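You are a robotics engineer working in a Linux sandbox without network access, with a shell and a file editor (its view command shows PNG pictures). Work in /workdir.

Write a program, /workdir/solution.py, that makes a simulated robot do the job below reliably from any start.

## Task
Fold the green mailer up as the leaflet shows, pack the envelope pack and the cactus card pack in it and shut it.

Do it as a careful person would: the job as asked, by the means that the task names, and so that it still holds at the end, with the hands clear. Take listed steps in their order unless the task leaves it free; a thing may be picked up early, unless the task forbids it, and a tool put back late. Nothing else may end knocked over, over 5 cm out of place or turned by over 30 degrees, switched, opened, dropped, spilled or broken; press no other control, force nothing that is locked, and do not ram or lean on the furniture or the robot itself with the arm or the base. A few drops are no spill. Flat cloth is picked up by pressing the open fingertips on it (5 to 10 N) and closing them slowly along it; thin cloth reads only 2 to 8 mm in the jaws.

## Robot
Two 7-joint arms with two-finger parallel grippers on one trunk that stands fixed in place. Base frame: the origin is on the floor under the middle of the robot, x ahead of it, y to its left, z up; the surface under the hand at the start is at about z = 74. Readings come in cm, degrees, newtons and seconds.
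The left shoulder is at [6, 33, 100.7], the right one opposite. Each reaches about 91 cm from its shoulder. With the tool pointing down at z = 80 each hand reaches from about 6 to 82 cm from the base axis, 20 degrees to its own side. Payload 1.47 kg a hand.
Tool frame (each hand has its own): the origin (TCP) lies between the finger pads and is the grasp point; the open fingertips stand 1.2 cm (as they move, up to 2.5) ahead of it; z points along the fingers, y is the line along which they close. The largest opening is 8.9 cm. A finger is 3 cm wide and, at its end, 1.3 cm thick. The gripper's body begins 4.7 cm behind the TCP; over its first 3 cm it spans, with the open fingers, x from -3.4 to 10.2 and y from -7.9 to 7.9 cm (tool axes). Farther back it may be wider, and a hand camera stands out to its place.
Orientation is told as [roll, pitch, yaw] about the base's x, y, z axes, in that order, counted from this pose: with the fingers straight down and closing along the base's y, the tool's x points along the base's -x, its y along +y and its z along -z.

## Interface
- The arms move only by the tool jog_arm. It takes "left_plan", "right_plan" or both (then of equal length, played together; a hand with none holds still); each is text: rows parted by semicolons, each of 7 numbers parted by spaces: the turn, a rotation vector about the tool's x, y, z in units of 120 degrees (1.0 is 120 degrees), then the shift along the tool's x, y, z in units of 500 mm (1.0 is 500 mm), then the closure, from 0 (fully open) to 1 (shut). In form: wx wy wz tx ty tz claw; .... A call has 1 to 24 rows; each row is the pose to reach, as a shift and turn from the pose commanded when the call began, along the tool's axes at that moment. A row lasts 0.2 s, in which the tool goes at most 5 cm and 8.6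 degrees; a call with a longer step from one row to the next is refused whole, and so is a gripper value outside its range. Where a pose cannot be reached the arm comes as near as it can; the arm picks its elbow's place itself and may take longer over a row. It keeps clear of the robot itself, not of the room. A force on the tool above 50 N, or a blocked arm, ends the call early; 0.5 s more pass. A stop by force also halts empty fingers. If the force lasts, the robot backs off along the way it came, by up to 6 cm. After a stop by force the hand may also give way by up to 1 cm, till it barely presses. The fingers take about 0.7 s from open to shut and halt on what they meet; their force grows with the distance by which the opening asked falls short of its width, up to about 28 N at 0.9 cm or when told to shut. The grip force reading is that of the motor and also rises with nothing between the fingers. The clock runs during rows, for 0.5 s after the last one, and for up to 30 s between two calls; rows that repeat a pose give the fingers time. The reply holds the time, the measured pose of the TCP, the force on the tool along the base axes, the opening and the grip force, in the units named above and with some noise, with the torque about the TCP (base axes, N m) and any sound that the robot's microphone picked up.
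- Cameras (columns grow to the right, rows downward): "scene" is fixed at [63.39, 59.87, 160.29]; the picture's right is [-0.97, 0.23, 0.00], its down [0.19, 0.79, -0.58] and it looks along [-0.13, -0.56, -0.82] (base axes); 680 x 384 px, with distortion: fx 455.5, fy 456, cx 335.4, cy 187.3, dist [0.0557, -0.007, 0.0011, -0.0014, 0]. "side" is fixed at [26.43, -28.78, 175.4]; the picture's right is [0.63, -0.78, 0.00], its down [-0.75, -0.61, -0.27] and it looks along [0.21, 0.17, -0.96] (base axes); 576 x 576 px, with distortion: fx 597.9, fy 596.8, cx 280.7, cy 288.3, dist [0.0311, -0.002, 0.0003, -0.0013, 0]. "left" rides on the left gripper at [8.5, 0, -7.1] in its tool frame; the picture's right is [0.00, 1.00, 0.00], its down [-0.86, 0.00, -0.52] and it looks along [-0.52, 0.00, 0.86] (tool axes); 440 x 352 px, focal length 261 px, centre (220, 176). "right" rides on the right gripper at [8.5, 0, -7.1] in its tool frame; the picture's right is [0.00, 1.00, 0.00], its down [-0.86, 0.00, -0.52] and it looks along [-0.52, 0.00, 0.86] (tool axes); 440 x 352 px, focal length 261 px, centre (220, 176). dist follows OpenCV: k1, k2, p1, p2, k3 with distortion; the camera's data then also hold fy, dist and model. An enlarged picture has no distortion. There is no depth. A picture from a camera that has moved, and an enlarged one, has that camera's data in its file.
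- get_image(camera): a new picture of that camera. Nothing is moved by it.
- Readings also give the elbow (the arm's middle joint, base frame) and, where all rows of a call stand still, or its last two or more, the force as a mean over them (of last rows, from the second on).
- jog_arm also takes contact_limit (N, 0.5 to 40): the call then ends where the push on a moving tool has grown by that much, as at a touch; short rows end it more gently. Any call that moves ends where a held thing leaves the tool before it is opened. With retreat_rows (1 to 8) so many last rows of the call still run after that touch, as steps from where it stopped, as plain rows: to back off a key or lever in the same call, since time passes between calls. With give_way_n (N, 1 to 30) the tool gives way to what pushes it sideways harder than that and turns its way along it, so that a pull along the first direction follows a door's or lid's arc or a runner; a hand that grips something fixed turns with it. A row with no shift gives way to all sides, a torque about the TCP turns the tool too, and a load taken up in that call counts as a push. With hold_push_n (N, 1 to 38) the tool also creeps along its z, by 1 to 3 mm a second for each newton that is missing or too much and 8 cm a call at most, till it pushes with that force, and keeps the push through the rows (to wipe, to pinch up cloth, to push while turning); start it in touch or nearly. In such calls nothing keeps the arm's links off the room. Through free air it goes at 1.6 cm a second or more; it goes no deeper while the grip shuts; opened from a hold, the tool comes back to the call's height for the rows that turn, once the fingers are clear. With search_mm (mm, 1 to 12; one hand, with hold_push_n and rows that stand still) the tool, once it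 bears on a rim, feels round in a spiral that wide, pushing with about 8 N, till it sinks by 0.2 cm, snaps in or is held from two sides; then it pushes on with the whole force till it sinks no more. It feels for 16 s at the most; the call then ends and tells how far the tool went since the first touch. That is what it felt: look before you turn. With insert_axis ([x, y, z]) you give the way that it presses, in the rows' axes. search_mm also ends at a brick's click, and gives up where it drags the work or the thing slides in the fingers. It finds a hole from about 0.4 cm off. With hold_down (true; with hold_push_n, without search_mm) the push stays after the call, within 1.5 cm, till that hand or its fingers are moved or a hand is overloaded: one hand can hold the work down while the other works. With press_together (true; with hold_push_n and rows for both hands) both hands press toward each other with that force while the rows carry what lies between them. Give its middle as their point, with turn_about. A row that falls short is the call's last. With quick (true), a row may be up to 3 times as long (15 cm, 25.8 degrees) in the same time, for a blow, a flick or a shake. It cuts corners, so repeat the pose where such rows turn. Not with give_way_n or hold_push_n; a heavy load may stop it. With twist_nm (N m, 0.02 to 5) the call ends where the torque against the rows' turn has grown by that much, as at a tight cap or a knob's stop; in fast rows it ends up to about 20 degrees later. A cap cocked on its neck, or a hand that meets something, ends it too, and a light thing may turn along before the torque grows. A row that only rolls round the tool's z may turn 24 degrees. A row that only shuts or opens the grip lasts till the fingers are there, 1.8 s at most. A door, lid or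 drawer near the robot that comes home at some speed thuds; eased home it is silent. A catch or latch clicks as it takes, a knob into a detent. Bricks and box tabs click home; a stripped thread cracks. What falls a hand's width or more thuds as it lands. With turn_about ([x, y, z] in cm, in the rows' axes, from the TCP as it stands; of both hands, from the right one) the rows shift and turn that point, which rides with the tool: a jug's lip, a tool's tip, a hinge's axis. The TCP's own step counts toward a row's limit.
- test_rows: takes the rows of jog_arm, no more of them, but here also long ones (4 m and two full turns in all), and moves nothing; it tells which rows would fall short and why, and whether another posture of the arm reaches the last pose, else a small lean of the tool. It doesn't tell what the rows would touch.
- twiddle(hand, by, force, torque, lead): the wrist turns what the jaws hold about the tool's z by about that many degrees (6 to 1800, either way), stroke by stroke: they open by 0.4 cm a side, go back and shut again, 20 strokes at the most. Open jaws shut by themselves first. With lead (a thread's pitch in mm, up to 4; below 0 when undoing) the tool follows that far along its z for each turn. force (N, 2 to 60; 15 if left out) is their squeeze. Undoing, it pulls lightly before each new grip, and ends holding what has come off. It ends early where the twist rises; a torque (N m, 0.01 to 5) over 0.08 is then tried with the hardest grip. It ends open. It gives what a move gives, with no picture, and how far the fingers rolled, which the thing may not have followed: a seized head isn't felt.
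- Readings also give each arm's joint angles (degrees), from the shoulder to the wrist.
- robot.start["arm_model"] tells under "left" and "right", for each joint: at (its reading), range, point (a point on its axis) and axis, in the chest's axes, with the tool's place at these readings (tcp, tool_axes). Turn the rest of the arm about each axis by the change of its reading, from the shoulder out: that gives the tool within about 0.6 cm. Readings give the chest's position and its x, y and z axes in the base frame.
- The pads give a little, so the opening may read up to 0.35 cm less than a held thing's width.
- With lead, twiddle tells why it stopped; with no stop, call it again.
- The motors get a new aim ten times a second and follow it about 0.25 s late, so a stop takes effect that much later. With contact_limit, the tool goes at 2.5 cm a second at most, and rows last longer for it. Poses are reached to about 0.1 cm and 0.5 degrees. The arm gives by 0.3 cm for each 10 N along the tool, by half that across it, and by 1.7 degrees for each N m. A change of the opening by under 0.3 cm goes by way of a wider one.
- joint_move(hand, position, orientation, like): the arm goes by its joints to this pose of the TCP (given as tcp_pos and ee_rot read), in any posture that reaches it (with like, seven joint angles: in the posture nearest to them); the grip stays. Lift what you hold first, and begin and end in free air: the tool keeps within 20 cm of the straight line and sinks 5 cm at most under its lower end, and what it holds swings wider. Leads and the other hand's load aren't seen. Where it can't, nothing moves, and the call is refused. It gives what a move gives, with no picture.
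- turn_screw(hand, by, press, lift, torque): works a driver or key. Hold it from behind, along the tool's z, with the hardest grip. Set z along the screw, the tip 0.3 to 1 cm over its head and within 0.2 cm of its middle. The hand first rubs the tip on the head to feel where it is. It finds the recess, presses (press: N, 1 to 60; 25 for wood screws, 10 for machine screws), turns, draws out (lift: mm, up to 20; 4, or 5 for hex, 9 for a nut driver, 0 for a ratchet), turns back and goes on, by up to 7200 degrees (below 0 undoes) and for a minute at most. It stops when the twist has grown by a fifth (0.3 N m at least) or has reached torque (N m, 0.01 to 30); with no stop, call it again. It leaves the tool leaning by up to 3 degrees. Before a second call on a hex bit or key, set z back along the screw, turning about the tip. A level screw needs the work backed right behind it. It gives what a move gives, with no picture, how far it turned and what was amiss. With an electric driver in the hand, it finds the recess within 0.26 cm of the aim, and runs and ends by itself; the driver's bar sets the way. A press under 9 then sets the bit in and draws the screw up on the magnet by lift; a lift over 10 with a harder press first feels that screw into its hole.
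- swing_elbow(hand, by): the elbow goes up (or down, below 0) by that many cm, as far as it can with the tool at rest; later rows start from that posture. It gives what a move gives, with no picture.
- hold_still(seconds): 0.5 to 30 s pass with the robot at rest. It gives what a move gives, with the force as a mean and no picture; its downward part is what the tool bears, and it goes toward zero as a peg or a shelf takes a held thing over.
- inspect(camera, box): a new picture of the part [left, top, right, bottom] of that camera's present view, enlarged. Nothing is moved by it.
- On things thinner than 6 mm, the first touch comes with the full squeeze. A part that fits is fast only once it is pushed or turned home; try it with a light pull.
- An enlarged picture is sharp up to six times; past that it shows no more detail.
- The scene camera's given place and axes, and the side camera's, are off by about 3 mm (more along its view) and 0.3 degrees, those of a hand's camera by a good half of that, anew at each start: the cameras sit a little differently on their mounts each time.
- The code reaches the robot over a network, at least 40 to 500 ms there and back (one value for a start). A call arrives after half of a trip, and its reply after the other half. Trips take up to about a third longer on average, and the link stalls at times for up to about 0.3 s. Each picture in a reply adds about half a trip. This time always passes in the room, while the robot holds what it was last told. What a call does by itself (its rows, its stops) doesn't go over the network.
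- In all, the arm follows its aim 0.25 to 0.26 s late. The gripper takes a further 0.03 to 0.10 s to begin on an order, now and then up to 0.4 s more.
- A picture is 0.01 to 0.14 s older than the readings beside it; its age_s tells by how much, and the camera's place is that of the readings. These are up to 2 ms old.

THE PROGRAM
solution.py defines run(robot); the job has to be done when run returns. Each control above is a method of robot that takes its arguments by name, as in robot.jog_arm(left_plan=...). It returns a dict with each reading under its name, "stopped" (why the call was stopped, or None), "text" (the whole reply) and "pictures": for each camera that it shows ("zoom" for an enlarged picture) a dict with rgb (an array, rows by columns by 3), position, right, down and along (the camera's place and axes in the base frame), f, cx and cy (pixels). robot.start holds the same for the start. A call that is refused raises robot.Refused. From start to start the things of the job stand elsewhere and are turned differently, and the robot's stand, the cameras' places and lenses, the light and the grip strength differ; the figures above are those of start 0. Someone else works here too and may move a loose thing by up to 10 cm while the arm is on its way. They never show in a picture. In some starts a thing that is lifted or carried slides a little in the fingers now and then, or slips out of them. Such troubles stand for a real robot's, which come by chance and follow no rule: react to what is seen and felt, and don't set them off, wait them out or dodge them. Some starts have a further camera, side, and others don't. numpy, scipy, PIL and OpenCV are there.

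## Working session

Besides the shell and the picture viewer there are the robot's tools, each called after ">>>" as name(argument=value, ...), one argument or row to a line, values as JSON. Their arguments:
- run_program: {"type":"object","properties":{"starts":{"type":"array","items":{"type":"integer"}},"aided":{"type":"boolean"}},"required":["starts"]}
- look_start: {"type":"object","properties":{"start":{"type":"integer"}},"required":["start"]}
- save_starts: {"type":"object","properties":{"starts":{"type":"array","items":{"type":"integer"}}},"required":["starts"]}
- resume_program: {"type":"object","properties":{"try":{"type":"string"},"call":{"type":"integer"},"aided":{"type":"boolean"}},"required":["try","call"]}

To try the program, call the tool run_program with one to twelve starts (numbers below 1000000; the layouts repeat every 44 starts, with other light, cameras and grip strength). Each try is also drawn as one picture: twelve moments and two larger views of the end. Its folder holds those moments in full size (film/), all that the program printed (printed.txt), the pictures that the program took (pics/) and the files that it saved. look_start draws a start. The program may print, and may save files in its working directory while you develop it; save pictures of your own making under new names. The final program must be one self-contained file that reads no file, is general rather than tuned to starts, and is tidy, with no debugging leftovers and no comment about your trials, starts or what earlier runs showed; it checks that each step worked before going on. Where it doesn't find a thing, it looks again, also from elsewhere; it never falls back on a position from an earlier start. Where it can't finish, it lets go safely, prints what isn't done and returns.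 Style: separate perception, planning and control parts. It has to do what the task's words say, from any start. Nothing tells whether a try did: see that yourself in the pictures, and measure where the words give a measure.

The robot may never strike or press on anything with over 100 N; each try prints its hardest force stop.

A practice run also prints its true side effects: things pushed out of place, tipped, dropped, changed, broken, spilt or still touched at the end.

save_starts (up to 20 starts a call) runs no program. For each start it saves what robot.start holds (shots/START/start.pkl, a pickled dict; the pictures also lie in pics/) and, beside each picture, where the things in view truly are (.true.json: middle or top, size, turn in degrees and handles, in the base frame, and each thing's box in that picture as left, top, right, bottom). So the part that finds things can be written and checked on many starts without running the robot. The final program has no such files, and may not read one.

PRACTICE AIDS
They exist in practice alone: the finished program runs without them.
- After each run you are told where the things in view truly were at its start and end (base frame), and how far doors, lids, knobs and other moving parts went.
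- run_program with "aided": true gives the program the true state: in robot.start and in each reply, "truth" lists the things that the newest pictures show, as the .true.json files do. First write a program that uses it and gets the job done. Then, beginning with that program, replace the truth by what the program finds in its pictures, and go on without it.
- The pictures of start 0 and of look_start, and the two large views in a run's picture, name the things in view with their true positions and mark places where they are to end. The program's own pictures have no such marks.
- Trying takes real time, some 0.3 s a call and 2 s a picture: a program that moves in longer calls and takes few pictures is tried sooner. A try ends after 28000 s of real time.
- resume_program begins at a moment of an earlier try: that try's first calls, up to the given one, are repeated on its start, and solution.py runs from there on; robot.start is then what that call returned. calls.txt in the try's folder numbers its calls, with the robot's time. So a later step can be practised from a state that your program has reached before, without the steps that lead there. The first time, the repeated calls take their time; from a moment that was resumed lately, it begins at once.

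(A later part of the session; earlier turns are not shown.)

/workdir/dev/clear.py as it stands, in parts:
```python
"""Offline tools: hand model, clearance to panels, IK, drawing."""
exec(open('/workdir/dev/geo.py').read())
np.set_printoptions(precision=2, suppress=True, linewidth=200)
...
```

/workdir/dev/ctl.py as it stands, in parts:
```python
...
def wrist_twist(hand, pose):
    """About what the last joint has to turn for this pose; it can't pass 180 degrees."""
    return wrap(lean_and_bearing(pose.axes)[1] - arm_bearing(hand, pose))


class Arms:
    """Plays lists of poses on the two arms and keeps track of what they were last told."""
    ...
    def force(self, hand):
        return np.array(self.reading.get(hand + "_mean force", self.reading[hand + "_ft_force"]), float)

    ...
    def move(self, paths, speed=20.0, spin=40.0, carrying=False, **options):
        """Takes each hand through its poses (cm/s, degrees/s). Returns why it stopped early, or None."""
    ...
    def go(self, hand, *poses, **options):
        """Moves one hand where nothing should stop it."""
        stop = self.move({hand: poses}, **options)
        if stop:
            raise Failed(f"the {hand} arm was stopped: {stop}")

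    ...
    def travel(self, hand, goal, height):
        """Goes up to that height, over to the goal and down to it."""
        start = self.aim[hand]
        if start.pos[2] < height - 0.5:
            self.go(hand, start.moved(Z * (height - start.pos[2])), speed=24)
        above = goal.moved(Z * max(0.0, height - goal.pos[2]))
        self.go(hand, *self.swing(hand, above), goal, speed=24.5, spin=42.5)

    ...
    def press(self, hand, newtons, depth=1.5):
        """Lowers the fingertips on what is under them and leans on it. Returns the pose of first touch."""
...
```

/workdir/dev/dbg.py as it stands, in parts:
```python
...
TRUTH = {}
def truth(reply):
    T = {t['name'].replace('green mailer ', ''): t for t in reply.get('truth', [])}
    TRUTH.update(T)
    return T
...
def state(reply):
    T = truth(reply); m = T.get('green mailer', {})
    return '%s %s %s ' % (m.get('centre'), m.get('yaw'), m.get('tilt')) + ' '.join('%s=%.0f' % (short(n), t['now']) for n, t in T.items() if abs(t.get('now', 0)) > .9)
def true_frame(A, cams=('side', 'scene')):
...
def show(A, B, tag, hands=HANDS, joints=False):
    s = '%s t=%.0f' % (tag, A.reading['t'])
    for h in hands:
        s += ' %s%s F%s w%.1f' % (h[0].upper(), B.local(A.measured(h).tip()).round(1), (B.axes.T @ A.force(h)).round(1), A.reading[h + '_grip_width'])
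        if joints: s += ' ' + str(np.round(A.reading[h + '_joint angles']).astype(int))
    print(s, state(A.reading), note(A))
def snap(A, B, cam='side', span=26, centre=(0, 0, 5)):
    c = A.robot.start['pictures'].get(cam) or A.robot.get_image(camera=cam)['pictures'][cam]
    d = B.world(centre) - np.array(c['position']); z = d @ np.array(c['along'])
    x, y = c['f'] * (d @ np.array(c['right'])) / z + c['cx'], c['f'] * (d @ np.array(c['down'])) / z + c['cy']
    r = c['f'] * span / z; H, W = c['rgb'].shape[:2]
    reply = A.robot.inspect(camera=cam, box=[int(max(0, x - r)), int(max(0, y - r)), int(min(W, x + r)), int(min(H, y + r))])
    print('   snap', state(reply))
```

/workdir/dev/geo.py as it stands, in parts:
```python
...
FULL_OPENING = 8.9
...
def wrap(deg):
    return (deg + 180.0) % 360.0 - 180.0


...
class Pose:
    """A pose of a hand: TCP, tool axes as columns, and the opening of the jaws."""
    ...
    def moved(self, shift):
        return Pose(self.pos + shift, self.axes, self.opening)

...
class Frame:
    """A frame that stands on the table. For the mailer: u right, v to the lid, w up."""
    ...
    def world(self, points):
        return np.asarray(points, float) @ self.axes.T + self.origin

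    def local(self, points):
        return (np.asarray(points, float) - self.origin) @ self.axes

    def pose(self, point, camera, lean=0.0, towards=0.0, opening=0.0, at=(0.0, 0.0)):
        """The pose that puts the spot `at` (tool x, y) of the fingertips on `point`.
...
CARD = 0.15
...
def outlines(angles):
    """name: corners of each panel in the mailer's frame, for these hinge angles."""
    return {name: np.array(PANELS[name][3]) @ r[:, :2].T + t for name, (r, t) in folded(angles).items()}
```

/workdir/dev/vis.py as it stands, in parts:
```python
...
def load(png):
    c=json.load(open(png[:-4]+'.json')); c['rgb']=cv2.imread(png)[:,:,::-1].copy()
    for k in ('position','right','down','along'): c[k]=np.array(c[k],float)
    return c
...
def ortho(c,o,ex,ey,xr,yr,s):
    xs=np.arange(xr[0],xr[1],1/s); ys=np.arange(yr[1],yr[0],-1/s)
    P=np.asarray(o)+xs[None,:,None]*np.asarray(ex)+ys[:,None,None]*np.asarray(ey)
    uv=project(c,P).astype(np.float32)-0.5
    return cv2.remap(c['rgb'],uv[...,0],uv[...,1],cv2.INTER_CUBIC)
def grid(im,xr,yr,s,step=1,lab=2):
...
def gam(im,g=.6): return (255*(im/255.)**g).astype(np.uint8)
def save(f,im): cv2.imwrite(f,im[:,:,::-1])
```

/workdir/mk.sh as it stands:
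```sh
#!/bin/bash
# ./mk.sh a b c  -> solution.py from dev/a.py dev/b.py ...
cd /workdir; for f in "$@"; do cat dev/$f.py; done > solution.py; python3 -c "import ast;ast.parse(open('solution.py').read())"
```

```bash
cd /workdir && python3 - <<'E'
exec(open('dev/vis.py').read())
out=[]
for f in ('runs/018_start0/pics/049_side.png',):
    c=load(f); xr,yr=(0,90),(-30,55)
    out.append(grid(gam(ortho(c,(0,0,74),(1,0,0),(0,1,0),xr,yr,7)),xr,yr,7,5,10))
c=load('start0/pics/000_scene.png'); out.append(grid(gam(ortho(c,(0,0,74),(1,0,0),(0,1,0),xr,yr,7)),xr,yr,7,5,10))
save('v/a.png',np.hstack(out))
E
```

```text
(no output)
```

View /workdir/v/a.png

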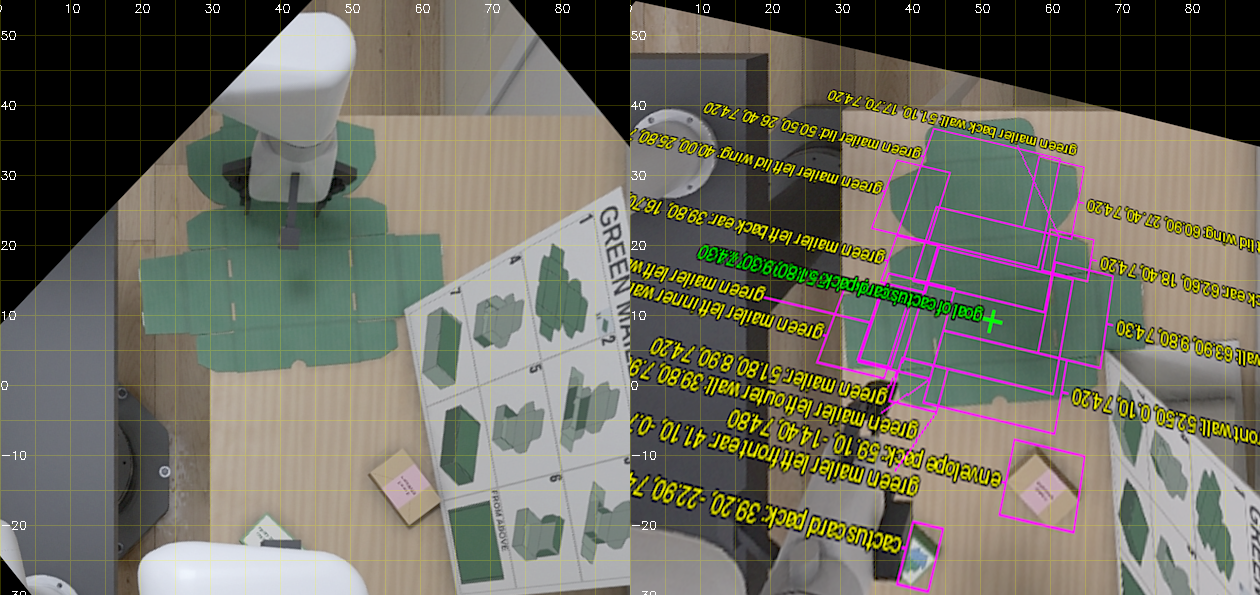

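```bash
cd /workdir && python3 - <<'E'
exec(open('dev/vis.py').read())
out=[]
for f,cx,cy in (('shots/0/pics/000_side.png',70,7),('shots/0/pics/000_scene.png',72,7),('runs/018_start0/pics/049_side.png',60,12),('runs/018_start0/pics/157_side.png',60,12)):
    import os
    if not os.path.exists(f): print('no',f); continue
    c=load(f); xr,yr=(cx-12,cx+12),(cy-12,cy+12)
    out.append(grid(gam(ortho(c,(0,0,74),(1,0,0),(0,1,0),xr,yr,20)),xr,yr,20,2,4))
save('v/a.png',np.vstack([np.hstack(out[:2]),np.hstack(out[2:])]))
E
ls shots/0 shots/0/pics; python3 - <<'E'
import json,glob,math
for s in range(20):
    T={}
    for f in glob.glob(f'/workdir/shots/{s}/**/*.true.json',recursive=True):
        d=json.load(open(f)); d=d if isinstance(d,list) else d.get('things',d)
        for t in d: T[t['name']]=t
    m=T.get('green mailer'); l=T.get('mailer leaflet')
    print(s,m and (m['centre'],m['yaw'],m.get('tilt')),l and (l['centre'],l['yaw']),[(n.replace('green mailer ',''),t['now']) for n,t in T.items() if abs(t.get('now',0))>.25])
E
```

```text
shots/0:
pics
start.pkl

shots/0/pics:
000_left.json
000_left.png
000_left.true.json
000_right.json
000_right.png
000_right.true.json
000_scene.json
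000_scene.png
000_scene.true.json
000_side.json
000_side.png
000_side.true.json
0 ([51.8, 8.9, 74.2], 4.0, 0) None [('left outer wall', 0.3), ('left lid wing', 0.3), ('right outer wall', 0.7)]
1 ([53.9, 11.4, 74.2], -116.0, 0) None [('right front ear', 0.4), ('right outer wall', 0.5), ('right back ear', 0.5)]
2 ([43.6, 23.2, 74.1], -62.0, 0) None []
3 ([60.2, 31.1, 74.2], -116.0, 1) ([82.3, -6.9, 87.3], -98.0) [('right front ear', 0.7), ('left outer wall', -1.2), ('right outer wall', 0.5), ('right back ear', 0.6)]
4 ([52.6, 8.0, 74.2], -119.0, 1) ([73.4, -16.8, 87.3], -91.0) [('right lid wing', 0.5)]
5 ([58.9, 26.1, 74.2], -134.0, 0) None [('right front ear', 0.3)]
6 ([47.8, 14.5, 74.1], -88.0, 0) None []
7 ([63.8, 27.3, 74.1], 164.0, 0) None []
8 ([62.2, 20.2, 74.1], -79.0, 0) None []
9 ([50.6, 24.8, 74.1], -61.0, 0) None []
10 ([43.7, 13.9, 74.1], -79.0, 0) ([73.9, -19.0, 87.3], -90.0) []
11 ([59.4, 13.9, 74.2], -117.0, 1) None [('right front ear', 0.4), ('right outer wall', 0.4)]
12 ([57.0, 29.0, 74.2], -119.0, 1) None [('right front ear', 0.3), ('right outer wall', 0.7), ('right back ear', 1.0)]
13 ([57.1, 23.3, 74.1], -80.0, 0) None [('back wall', 0.8)]
14 ([49.9, 33.8, 74.2], -6.0, 0) ([77.0, 8.9, 87.3], -88.0) [('back wall', -0.3), ('right outer wall', 0.9)]
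15 ([57.0, 4.7, 74.1], -74.0, 0) None []
16 ([52.5, 29.4, 74.2], -122.0, 1) ([77.4, -8.0, 87.3], -99.0) [('right front ear', 0.9), ('right outer wall', 0.9), ('right back ear', 0.8), ('left outer wall', -1.4), ('lid', 0.6)]
17 ([53.9, 11.3, 74.2], -73.0, 1) ([77.9, -17.1, 87.3], -93.0) [('left front ear', 0.4), ('left outer wall', 0.4)]
18 ([46.6, 29.8, 74.2], -110.0, 1) ([77.6, -6.7, 87.3], -91.0) [('left outer wall', -0.9), ('right front ear', 0.9), ('right outer wall', 0.8)]
19 ([41.2, 26.7, 74.1], -107.0, 0) None []
```

View /workdir/v/a.png

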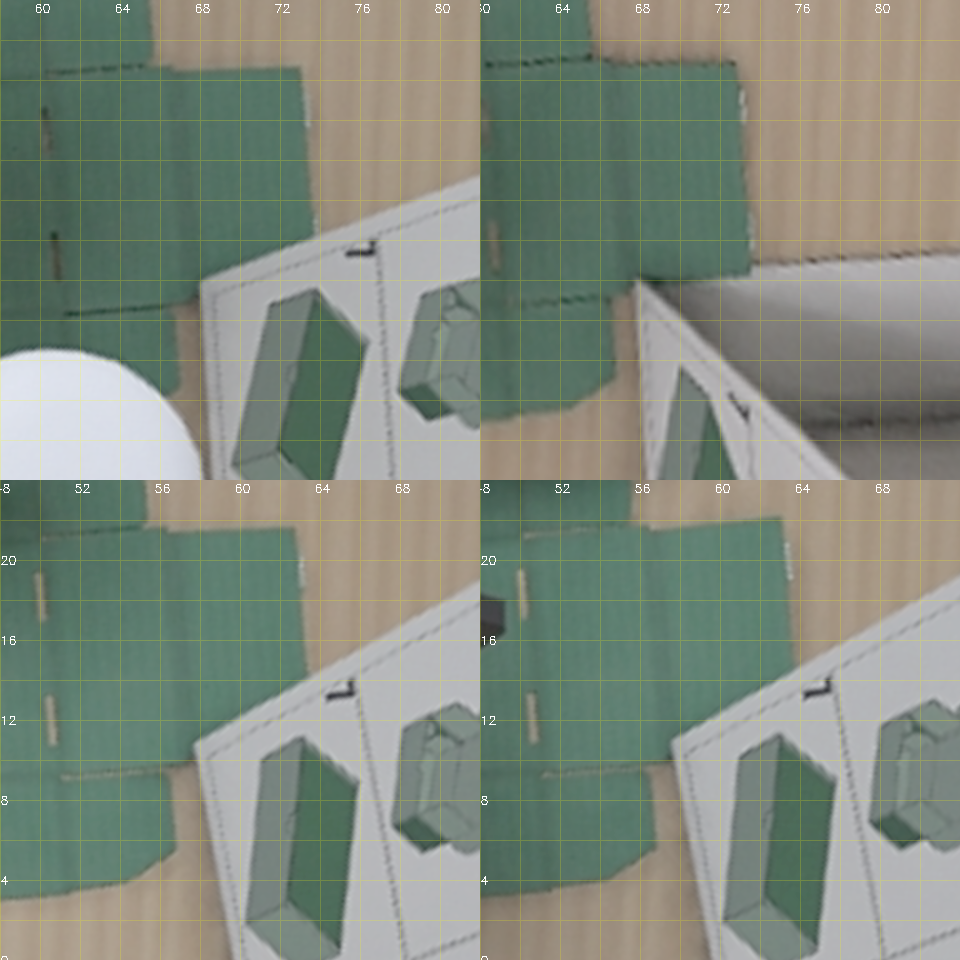

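```bash
cd /workdir
cat > dev/lay.py <<'E'
exec(open('dev/geo.py').read()); exec(open('dev/vis.py').read())
import glob,os,sys
def truths(s):
    T={}
    for f in glob.glob(f'shots/{s}/pics/*.true.json'):
        d=json.load(open(f)); d=d if isinstance(d,list) else d.get('things',d)
        for t in d: T[t['name']]=t
    return T
def top(s,xr=(20,105),yr=(-30,60),k=5,cam='scene'):
    f=f'shots/{s}/pics/000_{cam}.png'
    if not os.path.exists(f): f=f'shots/{s}/pics/000_scene.png'
    im=gam(ortho(load(f),(0,0,74),(1,0,0),(0,1,0),xr,yr,k),.7).copy(); m=truths(s)['green mailer']
    B=Frame(*m['centre'],m['yaw'])
    for n,p in outlines({}).items():
        q=B.world(p); cv2.polylines(im,[np.int32(np.c_[(q[:,0]-xr[0])*k,(yr[1]-q[:,1])*k]*8)],True,(255,255,0),1,cv2.LINE_AA,3)
    cv2.putText(im,str(s),(5,20),0,.7,(255,0,0),2); return im
E
python3 - <<'E'
exec(open('dev/lay.py').read())
S=[1,3,4,5,11,12,14,16,17,18,13,8]
ims=[top(s,(35,100),(-25,50),5) for s in S]
save('v/a.png',np.vstack([np.hstack(ims[i:i+4]) for i in (0,4,8)]))
E
```

```text
(no output)
```

View /workdir/v/a.png

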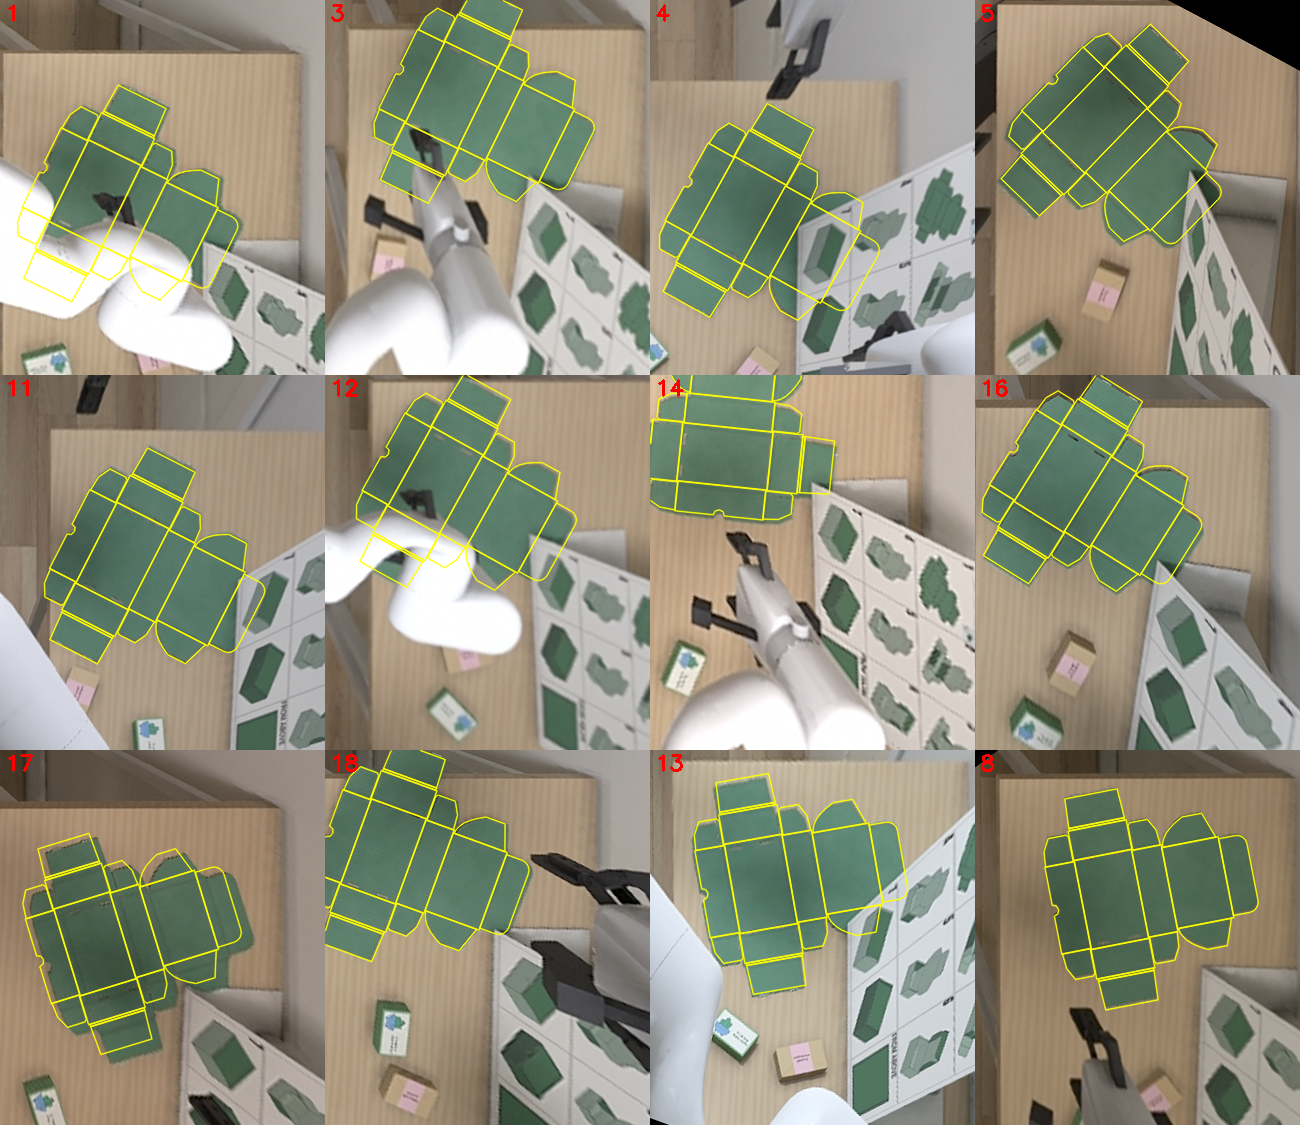

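```bash
cd /workdir && cat > dev/e9.py <<'E'

CORNER={-134:(78.2,15.6),-119:(76,18),-122:(71.6,12.6),-110:(69.2,13.8)}
def run(robot):
    A=Arms(robot); truth(robot.start); B=true_frame(A)
    c=CORNER[min(CORNER,key=lambda k:abs(k-B.yaw))]; C=Frame(*c,74,0)
    A.travel('right',Frame(35,-30,74,0).pose((0,0,25),270),100)
    A.travel('left',Frame(30,45,74,0).pose((0,0,25),90),100)
    snap(A,C,'scene',9,(2,0,0)); robot.get_image(camera='scene')
    at=(0,9,CARD); d=np.array([-7,5,0.])
    cam=min((90,270),key=lambda c:abs(wrist_twist('left',B.pose(at,c))))
    p=B.pose(at,cam,opening=FULL_OPENING)
    A.travel('left',p.moved(Z*.7),85); A.press('left',14); p=A.aim['left']
    for s in (.5,1):
        r=A.move({'left':[Pose(p.pos+s*d,p.axes,FULL_OPENING)]},speed=4,hold_push_n=14); print(r,A.force('left'),state(robot.get_image(camera='scene')))
    A.travel('left',Frame(30,45,74,0).pose((0,0,25),90),100)
    snap(A,C,'scene',9,(2,0,0)); print(state(robot.get_image(camera='scene')),TRUTH.get('mailer leaflet'))
E
./mk.sh geo ctl plan dbg e9
```

```text
(no output)
```

>>> run_program(
  starts=[5,16,18],
  aided=true,
)

```text
start 5: the program ran to its end; ended at 37 s after 23 calls; force stops 0; side effects: none; picture: runs/020_start5/film.png
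truly, at the start (base frame, cm): green mailer middle [58.9, 26.1, 74.2], turned -134.0 degrees; envelope pack middle [62.0, -6.3, 74.8], turned -111.0 degrees; green mailer inside top [59.2, 25.8, 74.3], turned -134.0 degrees; cactus card pack middle [48.4, -17.4, 74.9], turned -145.0 degrees; green mailer front wall middle [52.5, 32.1, 74.2], turned to 0.0 degrees (shut 90.0, open 0.0); green mailer left front ear middle [60.5, 40.3, 74.2], turned to -0.0 degrees (shut 90.0, open 0.0); green mailer left outer wall middle [67.2, 34.8, 74.3], turned to -0.0 degrees (shut 90.0, open 0.0); green mailer right front ear middle [44.7, 23.8, 74.1], turned to 0.3 degrees (shut 90.0, open 0.0); green mailer left wall top middle [69.5, 37.2, 74.3], turned to -0.0 degrees (shut 90.0, open 0.0); green mailer left inner wall middle [71.7, 39.5, 74.3], turned to -0.0 degrees (shut 90.0, open 0.0); green mailer right outer wall middle [50.6, 17.3, 74.1], turned to 0.2 degrees (shut 90.0, open 0.0); green mailer back wall middle [65.3, 20.0, 74.2], turned to 0.2 degrees (shut 90.0, open 0.0); green mailer left back ear middle [73.1, 28.4, 74.3], turned to -0.0 degrees (shut 90.0, open 0.0); green mailer right wall top middle [48.3, 15.0, 74.1], turned to 0.0 degrees (shut 90.0, open 0.0); green mailer right back ear middle [57.3, 11.8, 74.2], turned to -0.0 degrees (shut 90.0, open 0.0); green mailer right inner wall middle [46.2, 12.7, 74.1], turned to 0.0 degrees (shut 90.0, open 0.0)
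truly, at the end (base frame, cm): green mailer middle [51.8, 31.1, 74.2], turned -132.0 degrees; envelope pack middle [62.0, -6.3, 74.8], turned -111.0 degrees; green mailer inside top [52.1, 30.8, 74.3], turned -132.0 degrees; cactus card pack middle [48.4, -17.4, 74.9], turned -145.0 degrees; green mailer front wall middle [45.2, 37.1, 74.2], turned to 0.0 degrees (shut 90.0, open 0.0); green mailer right front ear middle [37.6, 28.5, 74.1], turned to 0.4 degrees (shut 90.0, open 0.0); green mailer left front ear middle [53.0, 45.4, 74.2], turned to -0.0 degrees (shut 90.0, open 0.0); green mailer right outer wall middle [43.6, 22.2, 74.1], turned to 0.5 degrees (shut 90.0, open 0.0); green mailer right wall top middle [41.4, 19.8, 74.1], turned to 0.0 degrees (shut 90.0, open 0.0); green mailer right inner wall middle [39.3, 17.4, 74.1], turned to 0.0 degrees (shut 90.0, open 0.0); green mailer left outer wall middle [59.9, 40.0, 74.2], turned to 0.0 degrees (shut 90.0, open 0.0); green mailer left wall top middle [62.1, 42.4, 74.3], turned to 0.0 degrees (shut 90.0, open 0.0); tea towel middle [60.5, -49.8, 74.1]; green mailer left inner wall middle [64.2, 44.8, 74.3], turned to 0.0 degrees (shut 90.0, open 0.0); green mailer back wall middle [58.3, 25.1, 74.2], turned to 0.6 degrees (shut 90.0, open 0.0); green mailer right back ear middle [50.5, 16.8, 74.2], turned to 0.5 degrees (shut 90.0, open 0.0)
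truly, parts that move: green mailer front wall turns from 90 (shut) to 0 (open) degrees: 0 at the start, 0 to 0 on the way, 0 at the end; green mailer left front ear turns from 90 (shut) to 0 (open) degrees: -0 at the start, -0 to -0 on the way, -0 at the end; green mailer left outer wall turns from 90 (shut) to 0 (open) degrees: -0 at the start, -0 to -0 on the way, -0 at the end; green mailer right front ear turns from 90 (shut) to 0 (open) degrees: 0.3 at the start, 0.3 to 0.3 on the way, 0.3 at the end; green mailer left wall top turns from 90 (shut) to 0 (open) degrees: -0 at the start, -0 to -0 on the way, -0 at the end; green mailer left inner wall turns from 90 (shut) to 0 (open) degrees: -0 at the start, -0 to -0 on the way, -0 at the end; green mailer right outer wall turns from 90 (shut) to 0 (open) degrees: 0.2 at the start, 0.2 to 0.5 on the way, 0.5 at the end; green mailer back wall turns from 90 (shut) to 0 (open) degrees: 0.2 at the start, 0.2 to 0.2 on the way, 0.2 at the end
   snap [58.9, 26.1, 74.2] -134.0 0 
None [ 4.2 -4.2 13.5] [56.2, 28.1, 74.2] -133.0 0 llw=3 tf=-1
None [ 5.9 -4.8 15.4] [52.3, 31.0, 74.1] -133.0 0 lid=2 llw=3 tf=-1
   snap [51.8, 31.1, 74.2] -132.0 0 
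[51.8, 31.1, 74.2] -132.0 0  None

start 16: the program ran to its end; ended at 43 s after 26 calls; force stops 0; side effects: none; picture: runs/020_start16/film.png
truly, at the start (base frame, cm): green mailer middle [52.5, 29.4, 74.2], turned -122.0 degrees; envelope pack middle [53.9, -5.7, 74.8], turned 61.0 degrees; green mailer inside top [52.8, 29.2, 74.3], turned -122.0 degrees; cactus card pack middle [47.0, -18.1, 74.9], turned -33.0 degrees; green mailer right inner wall middle [42.7, 13.7, 74.1], turned to 0.0 degrees (shut 90.0, open 0.0); green mailer right front ear middle [39.1, 24.3, 74.1], turned to 0.9 degrees (shut 90.0, open 0.0); green mailer right outer wall middle [46.1, 19.2, 74.1], turned to 0.9 degrees (shut 90.0, open 0.0); green mailer right wall top middle [44.4, 16.4, 74.1], turned to 0.0 degrees (shut 90.0, open 0.0); green mailer right back ear middle [53.8, 15.1, 74.1], turned to 0.8 degrees (shut 90.0, open 0.0); green mailer front wall middle [45.0, 34.1, 74.2], turned to 0.1 degrees (shut 90.0, open 0.0); green mailer right lid wing middle [62.0, 11.1, 74.2], turned to 0.2 degrees (shut 90.0, open 0.0); mailer leaflet middle [77.4, -8.0, 87.3], turned -99.0 degrees; green mailer back wall middle [60.0, 24.8, 74.2], turned to 0.0 degrees (shut 90.0, open 0.0); green mailer left front ear middle [51.1, 43.7, 74.4], turned to -0.0 degrees (shut 90.0, open 0.0); green mailer left outer wall middle [58.9, 39.7, 74.3], turned to -1.4 degrees (shut 90.0, open 0.0); green mailer lid middle [67.4, 20.2, 74.3], turned to 0.6 degrees (shut 90.0, open 0.0)
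truly, at the end (base frame, cm): green mailer middle [46.8, 34.9, 74.2], turned -121.0 degrees; envelope pack middle [53.9, -5.7, 74.8], turned 61.0 degrees; green mailer inside top [47.2, 34.7, 74.3], turned -121.0 degrees; cactus card pack middle [47.0, -18.1, 74.9], turned -33.0 degrees; green mailer front wall middle [39.3, 39.4, 74.2], turned to 0.1 degrees (shut 90.0, open 0.0); green mailer left front ear middle [45.3, 49.2, 74.4], turned to -0.0 degrees (shut 90.0, open 0.0); green mailer right front ear middle [33.5, 29.6, 74.1], turned to 0.9 degrees (shut 90.0, open 0.0); green mailer left outer wall middle [53.0, 45.3, 74.4], turned to -1.5 degrees (shut 90.0, open 0.0); green mailer right outer wall middle [40.6, 24.5, 74.1], turned to 0.9 degrees (shut 90.0, open 0.0); green mailer left wall top middle [54.7, 48.0, 74.3], turned to 0.0 degrees (shut 90.0, open 0.0); green mailer right wall top middle [38.9, 21.8, 74.1], turned to 0.0 degrees (shut 90.0, open 0.0); green mailer left inner wall middle [56.3, 50.7, 74.3], turned to 0.0 degrees (shut 90.0, open 0.0); green mailer right inner wall middle [37.3, 19.0, 74.1], turned to 0.0 degrees (shut 90.0, open 0.0); green mailer back wall middle [54.4, 30.3, 74.2], turned to 0.2 degrees (shut 90.0, open 0.0); green mailer left back ear middle [60.1, 40.2, 74.4], turned to 0.1 degrees (shut 90.0, open 0.0); green mailer right back ear middle [48.4, 20.6, 74.1], turned to 0.9 degrees (shut 90.0, open 0.0)
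truly, parts that move: green mailer right inner wall turns from 90 (shut) to 0 (open) degrees: 0 at the start, 0 to 0 on the way, 0 at the end; green mailer right front ear turns from 90 (shut) to 0 (open) degrees: 0.9 at the start, 0.9 to 0.9 on the way, 0.9 at the end; green mailer right outer wall turns from 90 (shut) to 0 (open) degrees: 0.9 at the start, 0.9 to 0.9 on the way, 0.9 at the end; green mailer right wall top turns from 90 (shut) to 0 (open) degrees: 0 at the start, 0 to 0 on the way, 0 at the end; green mailer right back ear turns from 90 (shut) to 0 (open) degrees: 0.8 at the start, 0.8 to 0.8 on the way, 0.8 at the end; green mailer front wall turns from 90 (shut) to 0 (open) degrees: 0.1 at the start, 0.1 to 0.1 on the way, 0.1 at the end; green mailer right lid wing turns from 90 (shut) to 0 (open) degrees: 0.2 at the start, 0.2 to 0.2 on the way, 0.2 at the end; green mailer back wall turns from 90 (shut) to 0 (open) degrees: 0 at the start, 0 to 0 on the way, 0 at the end
   snap [53.6, 30.1, 74.2] -124.0 1 low=-2
None [ 3.  -3.  14.8] [51.2, 32.5, 74.1] -124.0 0 lid=1 tf=-1
None [ 5.8 -4.3 15.1] [47.3, 34.7, 74.1] -121.0 0 lid=1 tf=-1
   snap [46.8, 34.9, 74.2] -121.0 1 low=-2
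[46.8, 34.9, 74.2] -121.0 1 low=-2 {'name': 'mailer leaflet', 'centre': [77.4, -8.0, 87.3], 'size': [42.0, 19.3, 26.5], 'yaw': -99.0, 'tilt': 0, 'foot_top_z': [74.0, 100.5]}

start 18: the program ran to its end; ended at 33 s after 20 calls; force stops 0; side effects: none; picture: runs/020_start18/film.png
truly, at the start (base frame, cm): green mailer middle [46.6, 29.8, 74.2], turned -110.0 degrees; envelope pack middle [51.1, -17.1, 74.8], turned -24.0 degrees; green mailer inside top [47.0, 29.7, 74.3], turned -110.0 degrees; cactus card pack middle [47.8, -4.7, 74.9], turned -96.0 degrees; green mailer left front ear middle [42.5, 43.5, 74.4], turned to -0.0 degrees (shut 90.0, open 0.0); green mailer left outer wall middle [50.8, 41.1, 74.3], turned to -0.9 degrees (shut 90.0, open 0.0); green mailer left wall top middle [52.0, 44.2, 74.3], turned to -0.0 degrees (shut 90.0, open 0.0); green mailer left inner wall middle [53.1, 47.2, 74.3], turned to -0.0 degrees (shut 90.0, open 0.0); green mailer front wall middle [38.4, 32.9, 74.2], turned to 0.1 degrees (shut 90.0, open 0.0); green mailer left back ear middle [58.8, 37.5, 74.4], turned to -0.0 degrees (shut 90.0, open 0.0); green mailer back wall middle [54.9, 26.7, 74.2], turned to 0.1 degrees (shut 90.0, open 0.0); green mailer right front ear middle [34.5, 22.1, 74.1], turned to 0.9 degrees (shut 90.0, open 0.0); green mailer right outer wall middle [42.4, 18.5, 74.1], turned to 0.8 degrees (shut 90.0, open 0.0); green mailer left lid wing middle [66.9, 33.5, 74.4], turned to -0.0 degrees (shut 90.0, open 0.0); mailer leaflet middle [77.6, -6.7, 87.3], turned -91.0 degrees; green mailer right inner wall middle [40.2, 12.4, 74.1], turned to 0.0 degrees (shut 90.0, open 0.0)
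truly, at the end (base frame, cm): green mailer middle [40.0, 34.5, 74.2], turned -109.0 degrees; envelope pack middle [51.1, -17.1, 74.8], turned -24.0 degrees; green mailer inside top [40.4, 34.4, 74.3], turned -109.0 degrees; cactus card pack middle [47.8, -4.7, 74.9], turned -96.0 degrees; green mailer left front ear middle [35.5, 48.2, 74.4], turned to -0.0 degrees (shut 90.0, open 0.0); green mailer front wall middle [31.7, 37.4, 74.2], turned to 0.1 degrees (shut 90.0, open 0.0); green mailer left outer wall middle [43.9, 46.0, 74.3], turned to -1.1 degrees (shut 90.0, open 0.0); green mailer left wall top middle [45.0, 49.0, 74.3], turned to -0.0 degrees (shut 90.0, open 0.0); green mailer left inner wall middle [46.0, 52.1, 74.3], turned to -0.0 degrees (shut 90.0, open 0.0); green mailer right front ear middle [28.1, 26.5, 74.1], turned to 0.8 degrees (shut 90.0, open 0.0); green mailer left back ear middle [52.0, 42.5, 74.4], turned to 0.1 degrees (shut 90.0, open 0.0); green mailer back wall middle [48.4, 31.7, 74.2], turned to 0.4 degrees (shut 90.0, open 0.0); green mailer right outer wall middle [36.1, 23.1, 74.1], turned to 0.7 degrees (shut 90.0, open 0.0); green mailer right wall top middle [35.1, 20.0, 74.1], turned to 0.1 degrees (shut 90.0, open 0.0); green mailer right back ear middle [44.5, 20.9, 74.1], turned to 0.8 degrees (shut 90.0, open 0.0); green mailer right inner wall middle [34.0, 17.0, 74.1], turned to 0.0 degrees (shut 90.0, open 0.0)
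truly, parts that move: green mailer left front ear turns from 90 (shut) to 0 (open) degrees: -0 at the start, -0 to -0 on the way, -0 at the end; green mailer left outer wall turns from 90 (shut) to 0 (open) degrees: -0.9 at the start, -0.9 to -0.9 on the way, -0.9 at the end; green mailer left wall top turns from 90 (shut) to 0 (open) degrees: -0 at the start, -0 to -0 on the way, -0 at the end; green mailer left inner wall turns from 90 (shut) to 0 (open) degrees: -0 at the start, -0 to -0 on the way, -0 at the end; green mailer front wall turns from 90 (shut) to 0 (open) degrees: 0.1 at the start, 0.1 to 0.1 on the way, 0.1 at the end; green mailer left back ear turns from 90 (shut) to 0 (open) degrees: -0 at the start, -0 to -0 on the way, -0 at the end; green mailer back wall turns from 90 (shut) to 0 (open) degrees: 0.1 at the start, 0.1 to 0.1 on the way, 0.1 at the end; green mailer right front ear turns from 90 (shut) to 0 (open) degrees: 0.9 at the start, 0.9 to 0.9 on the way, 0.9 at the end
   snap [47.0, 29.9, 74.2] -111.0 1 low=-1
None [ 4.  -4.1 13.9] [44.4, 32.0, 74.1] -110.0 0 lid=1
None [ 5.2 -2.3 17.1] [40.3, 34.5, 74.1] -109.0 0 lid=1
   snap [40.0, 34.5, 74.2] -109.0 1 low=-1
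[40.0, 34.5, 74.2] -109.0 1 low=-1 {'name': 'mailer leaflet', 'centre': [77.6, -6.7, 87.3], 'size': [42.0, 19.3, 26.5], 'yaw': -91.0, 'tilt': 0, 'foot_top_z': [74.0, 100.5]}
```

```bash
cd /workdir; ls runs/020_start5/pics | grep png | tr '\n' ' '; python3 - <<'E'
import glob
from PIL import Image
rows=[]
im=Image.new('RGB',(1350,900))
for i,s in enumerate((5,16,18)):
    for j,f in enumerate(sorted(glob.glob(f'runs/020_start{s}/pics/*zoom*.png'))):
        im.paste(Image.open(f).resize((450,450),Image.LANCZOS).point(lambda v:255*(v/255)**.7),(450*i,450*j))
im.save('v/a.png')
E
```

```text
000_left.png 000_right.png 000_scene.png 000_side.png 001_side.png 009_zoom.png 010_scene.png 020_scene.png 022_scene.png 027_zoom.png 028_scene.png 
```

View /workdir/v/a.png

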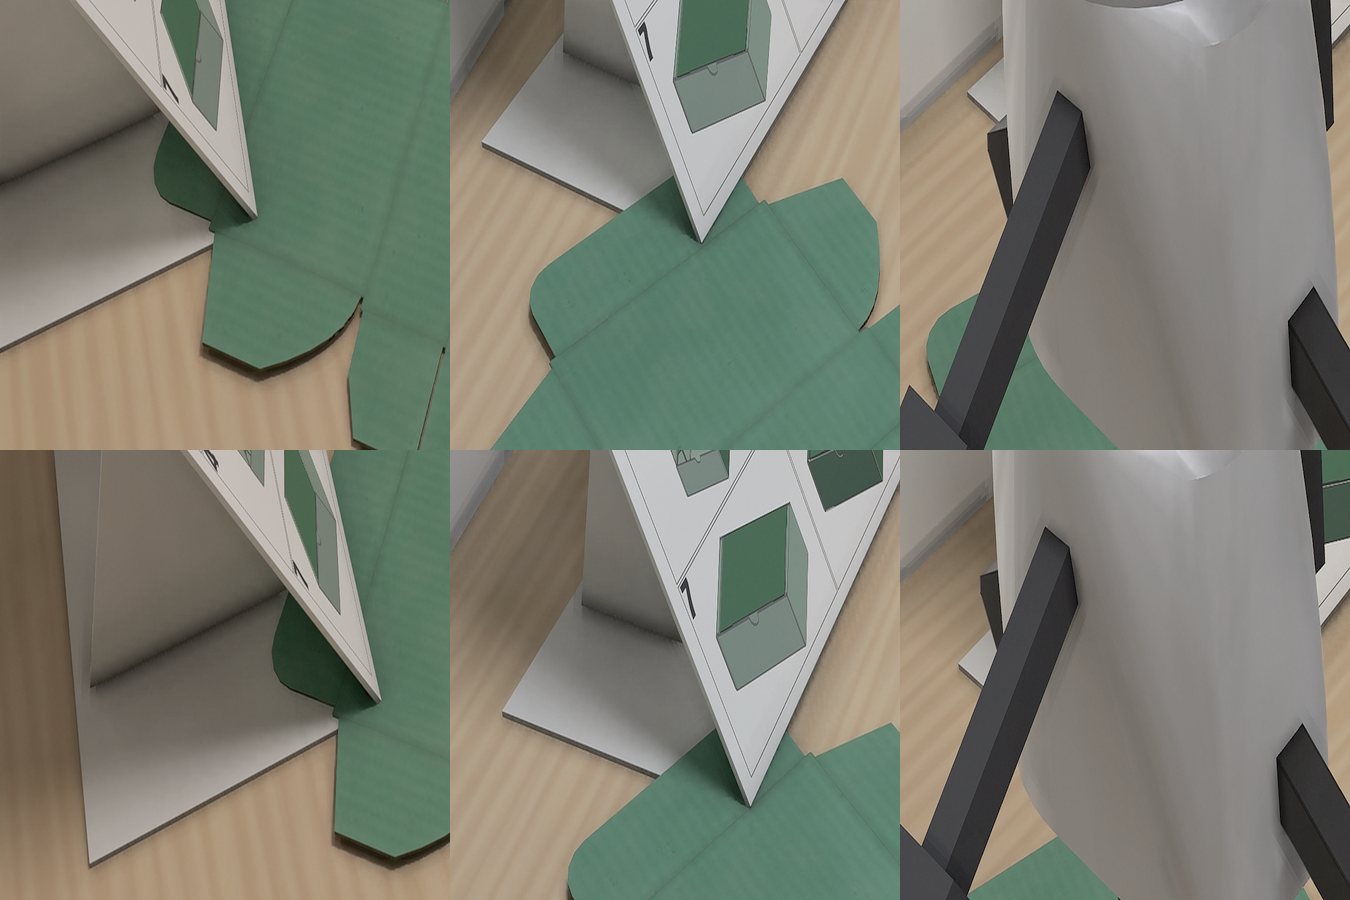

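```bash
cd /workdir
cat > dev/e9.py <<'E'

CORNER={-134:(78.2,15.6,0),-119:(76,18,0),-122:(71.6,12.6,-9),-110:(69.2,13.8,-1),4:(68,5.5,2)}
def run(robot):
    A=Arms(robot); truth(robot.start); B0=B=true_frame(A)
    c=CORNER[min(CORNER,key=lambda k:abs(k-B.yaw))]; C=Frame(*c[:2],74,c[2])
    A.travel('right',Frame(35,-30,74,0).pose((0,0,25),0),100)
    B=true_frame(A)
    at=(0,9,CARD); d=np.array([-7,0,0.])
    cam=min((90,270),key=lambda c:abs(wrist_twist('left',B.pose(at,c))))
    p=B.pose(at,cam,opening=FULL_OPENING)
    A.travel('left',p.moved(Z*.7),85); A.press('left',14); p=A.aim['left']
    r=A.move({'left':[Pose(p.pos+d,p.axes,FULL_OPENING)]},speed=4,hold_push_n=14)
    A.go('left',A.aim['left'].moved(Z*2))
    B=true_frame(A); C=Frame(*B.world(B0.local(C.origin))[:2],74,C.yaw+wrap(B.yaw-B0.yaw)); print(C.origin,C.yaw)
    at=(-7,6,CARD) if B.yaw<-50 else (0,14,CARD)
    p=B.pose(at,cam,opening=FULL_OPENING)
    A.travel('left',p.moved(Z*.7),78); A.press('left',26)
    push=lambda s:C.pose((0.9+s,-4,2.0),0,45,205)
    A.travel('right',push(-2),90); show(A,C,'ready',joints=True)
    snap(A,C,'scene',12,(2,0,0))
    for s in (-.5,.5,1,1.5,2,3,4,5,6,7,8):
        r=A.move({'right':[push(s)]*3},speed=3); show(A,C,'push %s %s'%(s,r))
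    A.go('right',push(0)); A.go('left',A.aim['left'].moved(Z*10))
    snap(A,C,'scene',12,(2,0,0)); print(state(robot.get_image(camera='scene')))
E
./mk.sh geo ctl plan dbg e9
```

```text
(no output)
```

>>> run_program(
  starts=[5],
  aided=true,
)

```text
start 5: the program ran to its end; ended at 52 s after 37 calls; force stops 0; side effects: none; picture: runs/021_start5/film.png
truly, at the start (base frame, cm): green mailer middle [58.9, 26.1, 74.2], turned -134.0 degrees; envelope pack middle [62.0, -6.3, 74.8], turned -111.0 degrees; green mailer inside top [59.2, 25.8, 74.3], turned -134.0 degrees; cactus card pack middle [48.4, -17.4, 74.9], turned -145.0 degrees; green mailer front wall middle [52.5, 32.1, 74.2], turned to 0.0 degrees (shut 90.0, open 0.0); green mailer left front ear middle [60.5, 40.3, 74.2], turned to -0.0 degrees (shut 90.0, open 0.0); green mailer left outer wall middle [67.2, 34.8, 74.3], turned to -0.0 degrees (shut 90.0, open 0.0); green mailer right front ear middle [44.7, 23.8, 74.1], turned to 0.3 degrees (shut 90.0, open 0.0); green mailer left wall top middle [69.5, 37.2, 74.3], turned to -0.0 degrees (shut 90.0, open 0.0); green mailer left inner wall middle [71.7, 39.5, 74.3], turned to -0.0 degrees (shut 90.0, open 0.0); green mailer right outer wall middle [50.6, 17.3, 74.1], turned to 0.2 degrees (shut 90.0, open 0.0); green mailer back wall middle [65.3, 20.0, 74.2], turned to 0.2 degrees (shut 90.0, open 0.0); green mailer left back ear middle [73.1, 28.4, 74.3], turned to -0.0 degrees (shut 90.0, open 0.0); green mailer right wall top middle [48.3, 15.0, 74.1], turned to 0.0 degrees (shut 90.0, open 0.0); green mailer right back ear middle [57.3, 11.8, 74.2], turned to -0.0 degrees (shut 90.0, open 0.0); green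 mailer right inner wall middle [46.2, 12.7, 74.1], turned to 0.0 degrees (shut 90.0, open 0.0)
truly, at the end (base frame, cm): green mailer middle [60.0, 25.8, 74.2], turned -127.0 degrees; envelope pack middle [62.0, -6.3, 74.8], turned -111.0 degrees; green mailer inside top [60.3, 25.5, 74.3], turned -127.0 degrees; cactus card pack middle [48.4, -17.4, 74.9], turned -145.0 degrees; green mailer lid middle [74.1, 15.3, 74.3], turned to -0.7 degrees (shut 90.0, open 0.0); green mailer right lid wing middle [68.0, 6.7, 74.2], turned to -0.0 degrees (shut 90.0, open 0.0); green mailer tuck flap middle [80.9, 10.3, 74.3], turned to -0.9 degrees (shut 90.0, open 0.0); green mailer back wall middle [67.1, 20.5, 74.2], turned to 1.0 degrees (shut 90.0, open 0.0); green mailer right back ear middle [60.1, 11.4, 74.2], turned to 0.5 degrees (shut 90.0, open 0.0); green mailer left outer wall middle [67.2, 35.5, 74.2], turned to -0.0 degrees (shut 90.0, open 0.0); green mailer front wall middle [52.9, 31.0, 74.2], turned to 0.3 degrees (shut 90.0, open 0.0); green mailer left lid wing middle [80.5, 23.6, 74.5], turned to 4.5 degrees (shut 90.0, open 0.0); green mailer left back ear middle [73.8, 29.8, 74.3], turned to -0.1 degrees (shut 90.0, open 0.0); green mailer left wall top middle [69.1, 38.1, 74.2], turned to 0.6 degrees (shut 90.0, open 0.0); green mailer left front ear middle [59.8, 40.1, 74.2], turned to -0.0 degrees (shut 90.0, open 0.0); green mailer right outer wall middle [52.8, 16.0, 74.1], turned to 0.3 degrees (shut 90.0, open 0.0)
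truly, parts that move: green mailer front wall turns from 90 (shut) to 0 (open) degrees: 0 at the start, 0 to 0 on the way, 0 at the end; green mailer left front ear turns from 90 (shut) to 0 (open) degrees: -0 at the start, -0 to -0 on the way, -0 at the end; green mailer left outer wall turns from 90 (shut) to 0 (open) degrees: -0 at the start, -0 to -0 on the way, -0 at the end; green mailer right front ear turns from 90 (shut) to 0 (open) degrees: 0.3 at the start, 0.3 to 0.3 on the way, 0.3 at the end; green mailer left wall top turns from 90 (shut) to 0 (open) degrees: -0 at the start, -0 to -0 on the way, -0 at the end; green mailer left inner wall turns from 90 (shut) to 0 (open) degrees: -0 at the start, -0 to -0 on the way, -0 at the end; green mailer right outer wall turns from 90 (shut) to 0 (open) degrees: 0.2 at the start, 0.2 to 0.5 on the way, 0.5 at the end; green mailer back wall turns from 90 (shut) to 0 (open) degrees: 0.2 at the start, 0.2 to 0.2 on the way, 0.2 at the end
[72.62 16.42 74.  ] 3.0
ready t=35 L[-9.8 11.5  0.1] F[-7.1  0.9 20.7] w9.0 [-142  -42  144  104   35   45  -58] R[-1.1 -4.   2.3] F[0.5 0.4 0.7] w0.0 [ 37  59  -8  78 -40  -3  73] [52.9, 25.9, 74.1] -131.0 0 tf=-1 bw=2 llw=3 
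   snap [52.9, 25.9, 74.1] -131.0 0 tf=-1 bw=2 llw=3
push -0.5 None t=36 L[-9.6 11.4  0.2] F[-1.4  0.3 17.4] w9.0 R[ 0.1 -3.8  2. ] F[-7.  -0.9  3.3] w0.0 [53.2, 25.8, 74.1] -131.0 0 lid=-1 bw=2 llw=7 
push 0.5 None t=38 L[-9.5 11.3  0.2] F[ 2.6  0.  14.7] w9.0 R[ 1.1 -3.7  2.1] F[-7.4  0.6  4. ] w0.0 [53.6, 25.4, 74.1] -129.0 0 lid=-1 bw=2 llw=7 
push 1 None t=39 L[-9.4 11.2  0.2] F[ 3.3 -0.4 14.1] w9.1 R[ 1.6 -3.5  2.2] F[-8.7  1.4  4.7] w0.0 [53.8, 25.1, 74.1] -127.0 0 lid=-1 bw=2 llw=7 
push 1.5 None t=40 L[-9.3 11.3  0.2] F[ 3.8 -1.2 13.8] w9.1 R[ 2.1 -3.4  2.3] F[-8.5  2.7  4.9] w0.0 [53.9, 24.8, 74.1] -126.0 0 lid=-1 bw=2 llw=7 
push 2 None t=41 L[-9.3 11.3  0.2] F[ 4.  -1.2 13. ] w9.1 R[ 2.5 -3.5  2.2] F[-9.6  3.4  4.7] w0.0 [54.1, 24.6, 74.1] -125.0 0 lid=-1 bw=2 llw=7 
push 3 None t=42 L[-9.3 11.1  0.2] F[ 5.2 -2.2 13.1] w9.1 R[ 3.3 -3.2  2.3] F[-11.8   3.3   5.5] w0.0 [54.5, 24.0, 74.1] -123.0 0 lbe=-1 lid=-1 low=-1 bw=1 llw=7 
push 4 None t=44 L[-9.3 11.   0.1] F[ 6.  -3.1 12.8] w9.1 R[ 4.5 -3.   2.3] F[-12.1   4.4   6.3] w0.0 [55.1, 23.4, 74.1] -121.0 0 lbe=-1 lid=-1 low=-1 bw=1 llw=8 
push 5 None t=45 L[-9.2 11.2  0.2] F[ 7.1 -0.4 11.9] w9.1 R[ 4.9 -3.   2.4] F[-22.9   1.8   9. ] w0.0 [55.8, 23.9, 74.1] -122.0 0 lbe=-1 lid=-1 low=-1 bw=1 lwt=1 llw=8 
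push 6 None t=46 L[-9.2 11.3  0.2] F[ 7.3  0.3 12.1] w9.1 R[ 6.1 -2.9  2.5] F[-23.4   1.7  10. ] w0.0 [57.2, 24.6, 74.1] -123.0 0 lid=-1 low=-1 bw=2 lbe=-1 lwt=1 llw=8 
push 7 None t=48 L[-9.2 11.3  0.2] F[ 7.  -0.1 12.1] w9.1 R[ 7.3 -3.   2.5] F[-21.3   1.6   9.5] w0.0 [58.7, 25.3, 74.1] -125.0 0 lid=-1 bw=2 llw=8 
push 8 None t=49 L[-9.3 11.1  0.1] F[ 6.9 -1.4 11.6] w9.1 R[ 8.4 -3.5  2.5] F[-30.9  -5.9  12.3] w0.0 [60.3, 25.7, 74.1] -127.0 0 lid=-1 bw=2 llw=8 
   snap [60.0, 25.8, 74.2] -127.0 0 bw=1 llw=4
[60.0, 25.8, 74.2] -127.0 0 bw=1 llw=4
```

```bash
cd /workdir && cat > zs.py <<'E'
import glob,sys
from PIL import Image
fs=[f for d in sys.argv[2:] for f in sorted(glob.glob(f'runs/{d}*/pics/*zoom*.png'))]
n=int(sys.argv[1]); w=min(520,1300//n)
im=Image.new('RGB',(w*n,w*((len(fs)+n-1)//n)))
for i,f in enumerate(fs):
    a=Image.open(f); k=w/max(a.size); im.paste(a.resize((int(a.width*k),int(a.height*k)),Image.LANCZOS).point(lambda v:255*(v/255)**.7),(w*(i%n),w*(i//n)))
im.save('v/a.png')
E
python3 zs.py 2 021
```

```text
(no output)
```

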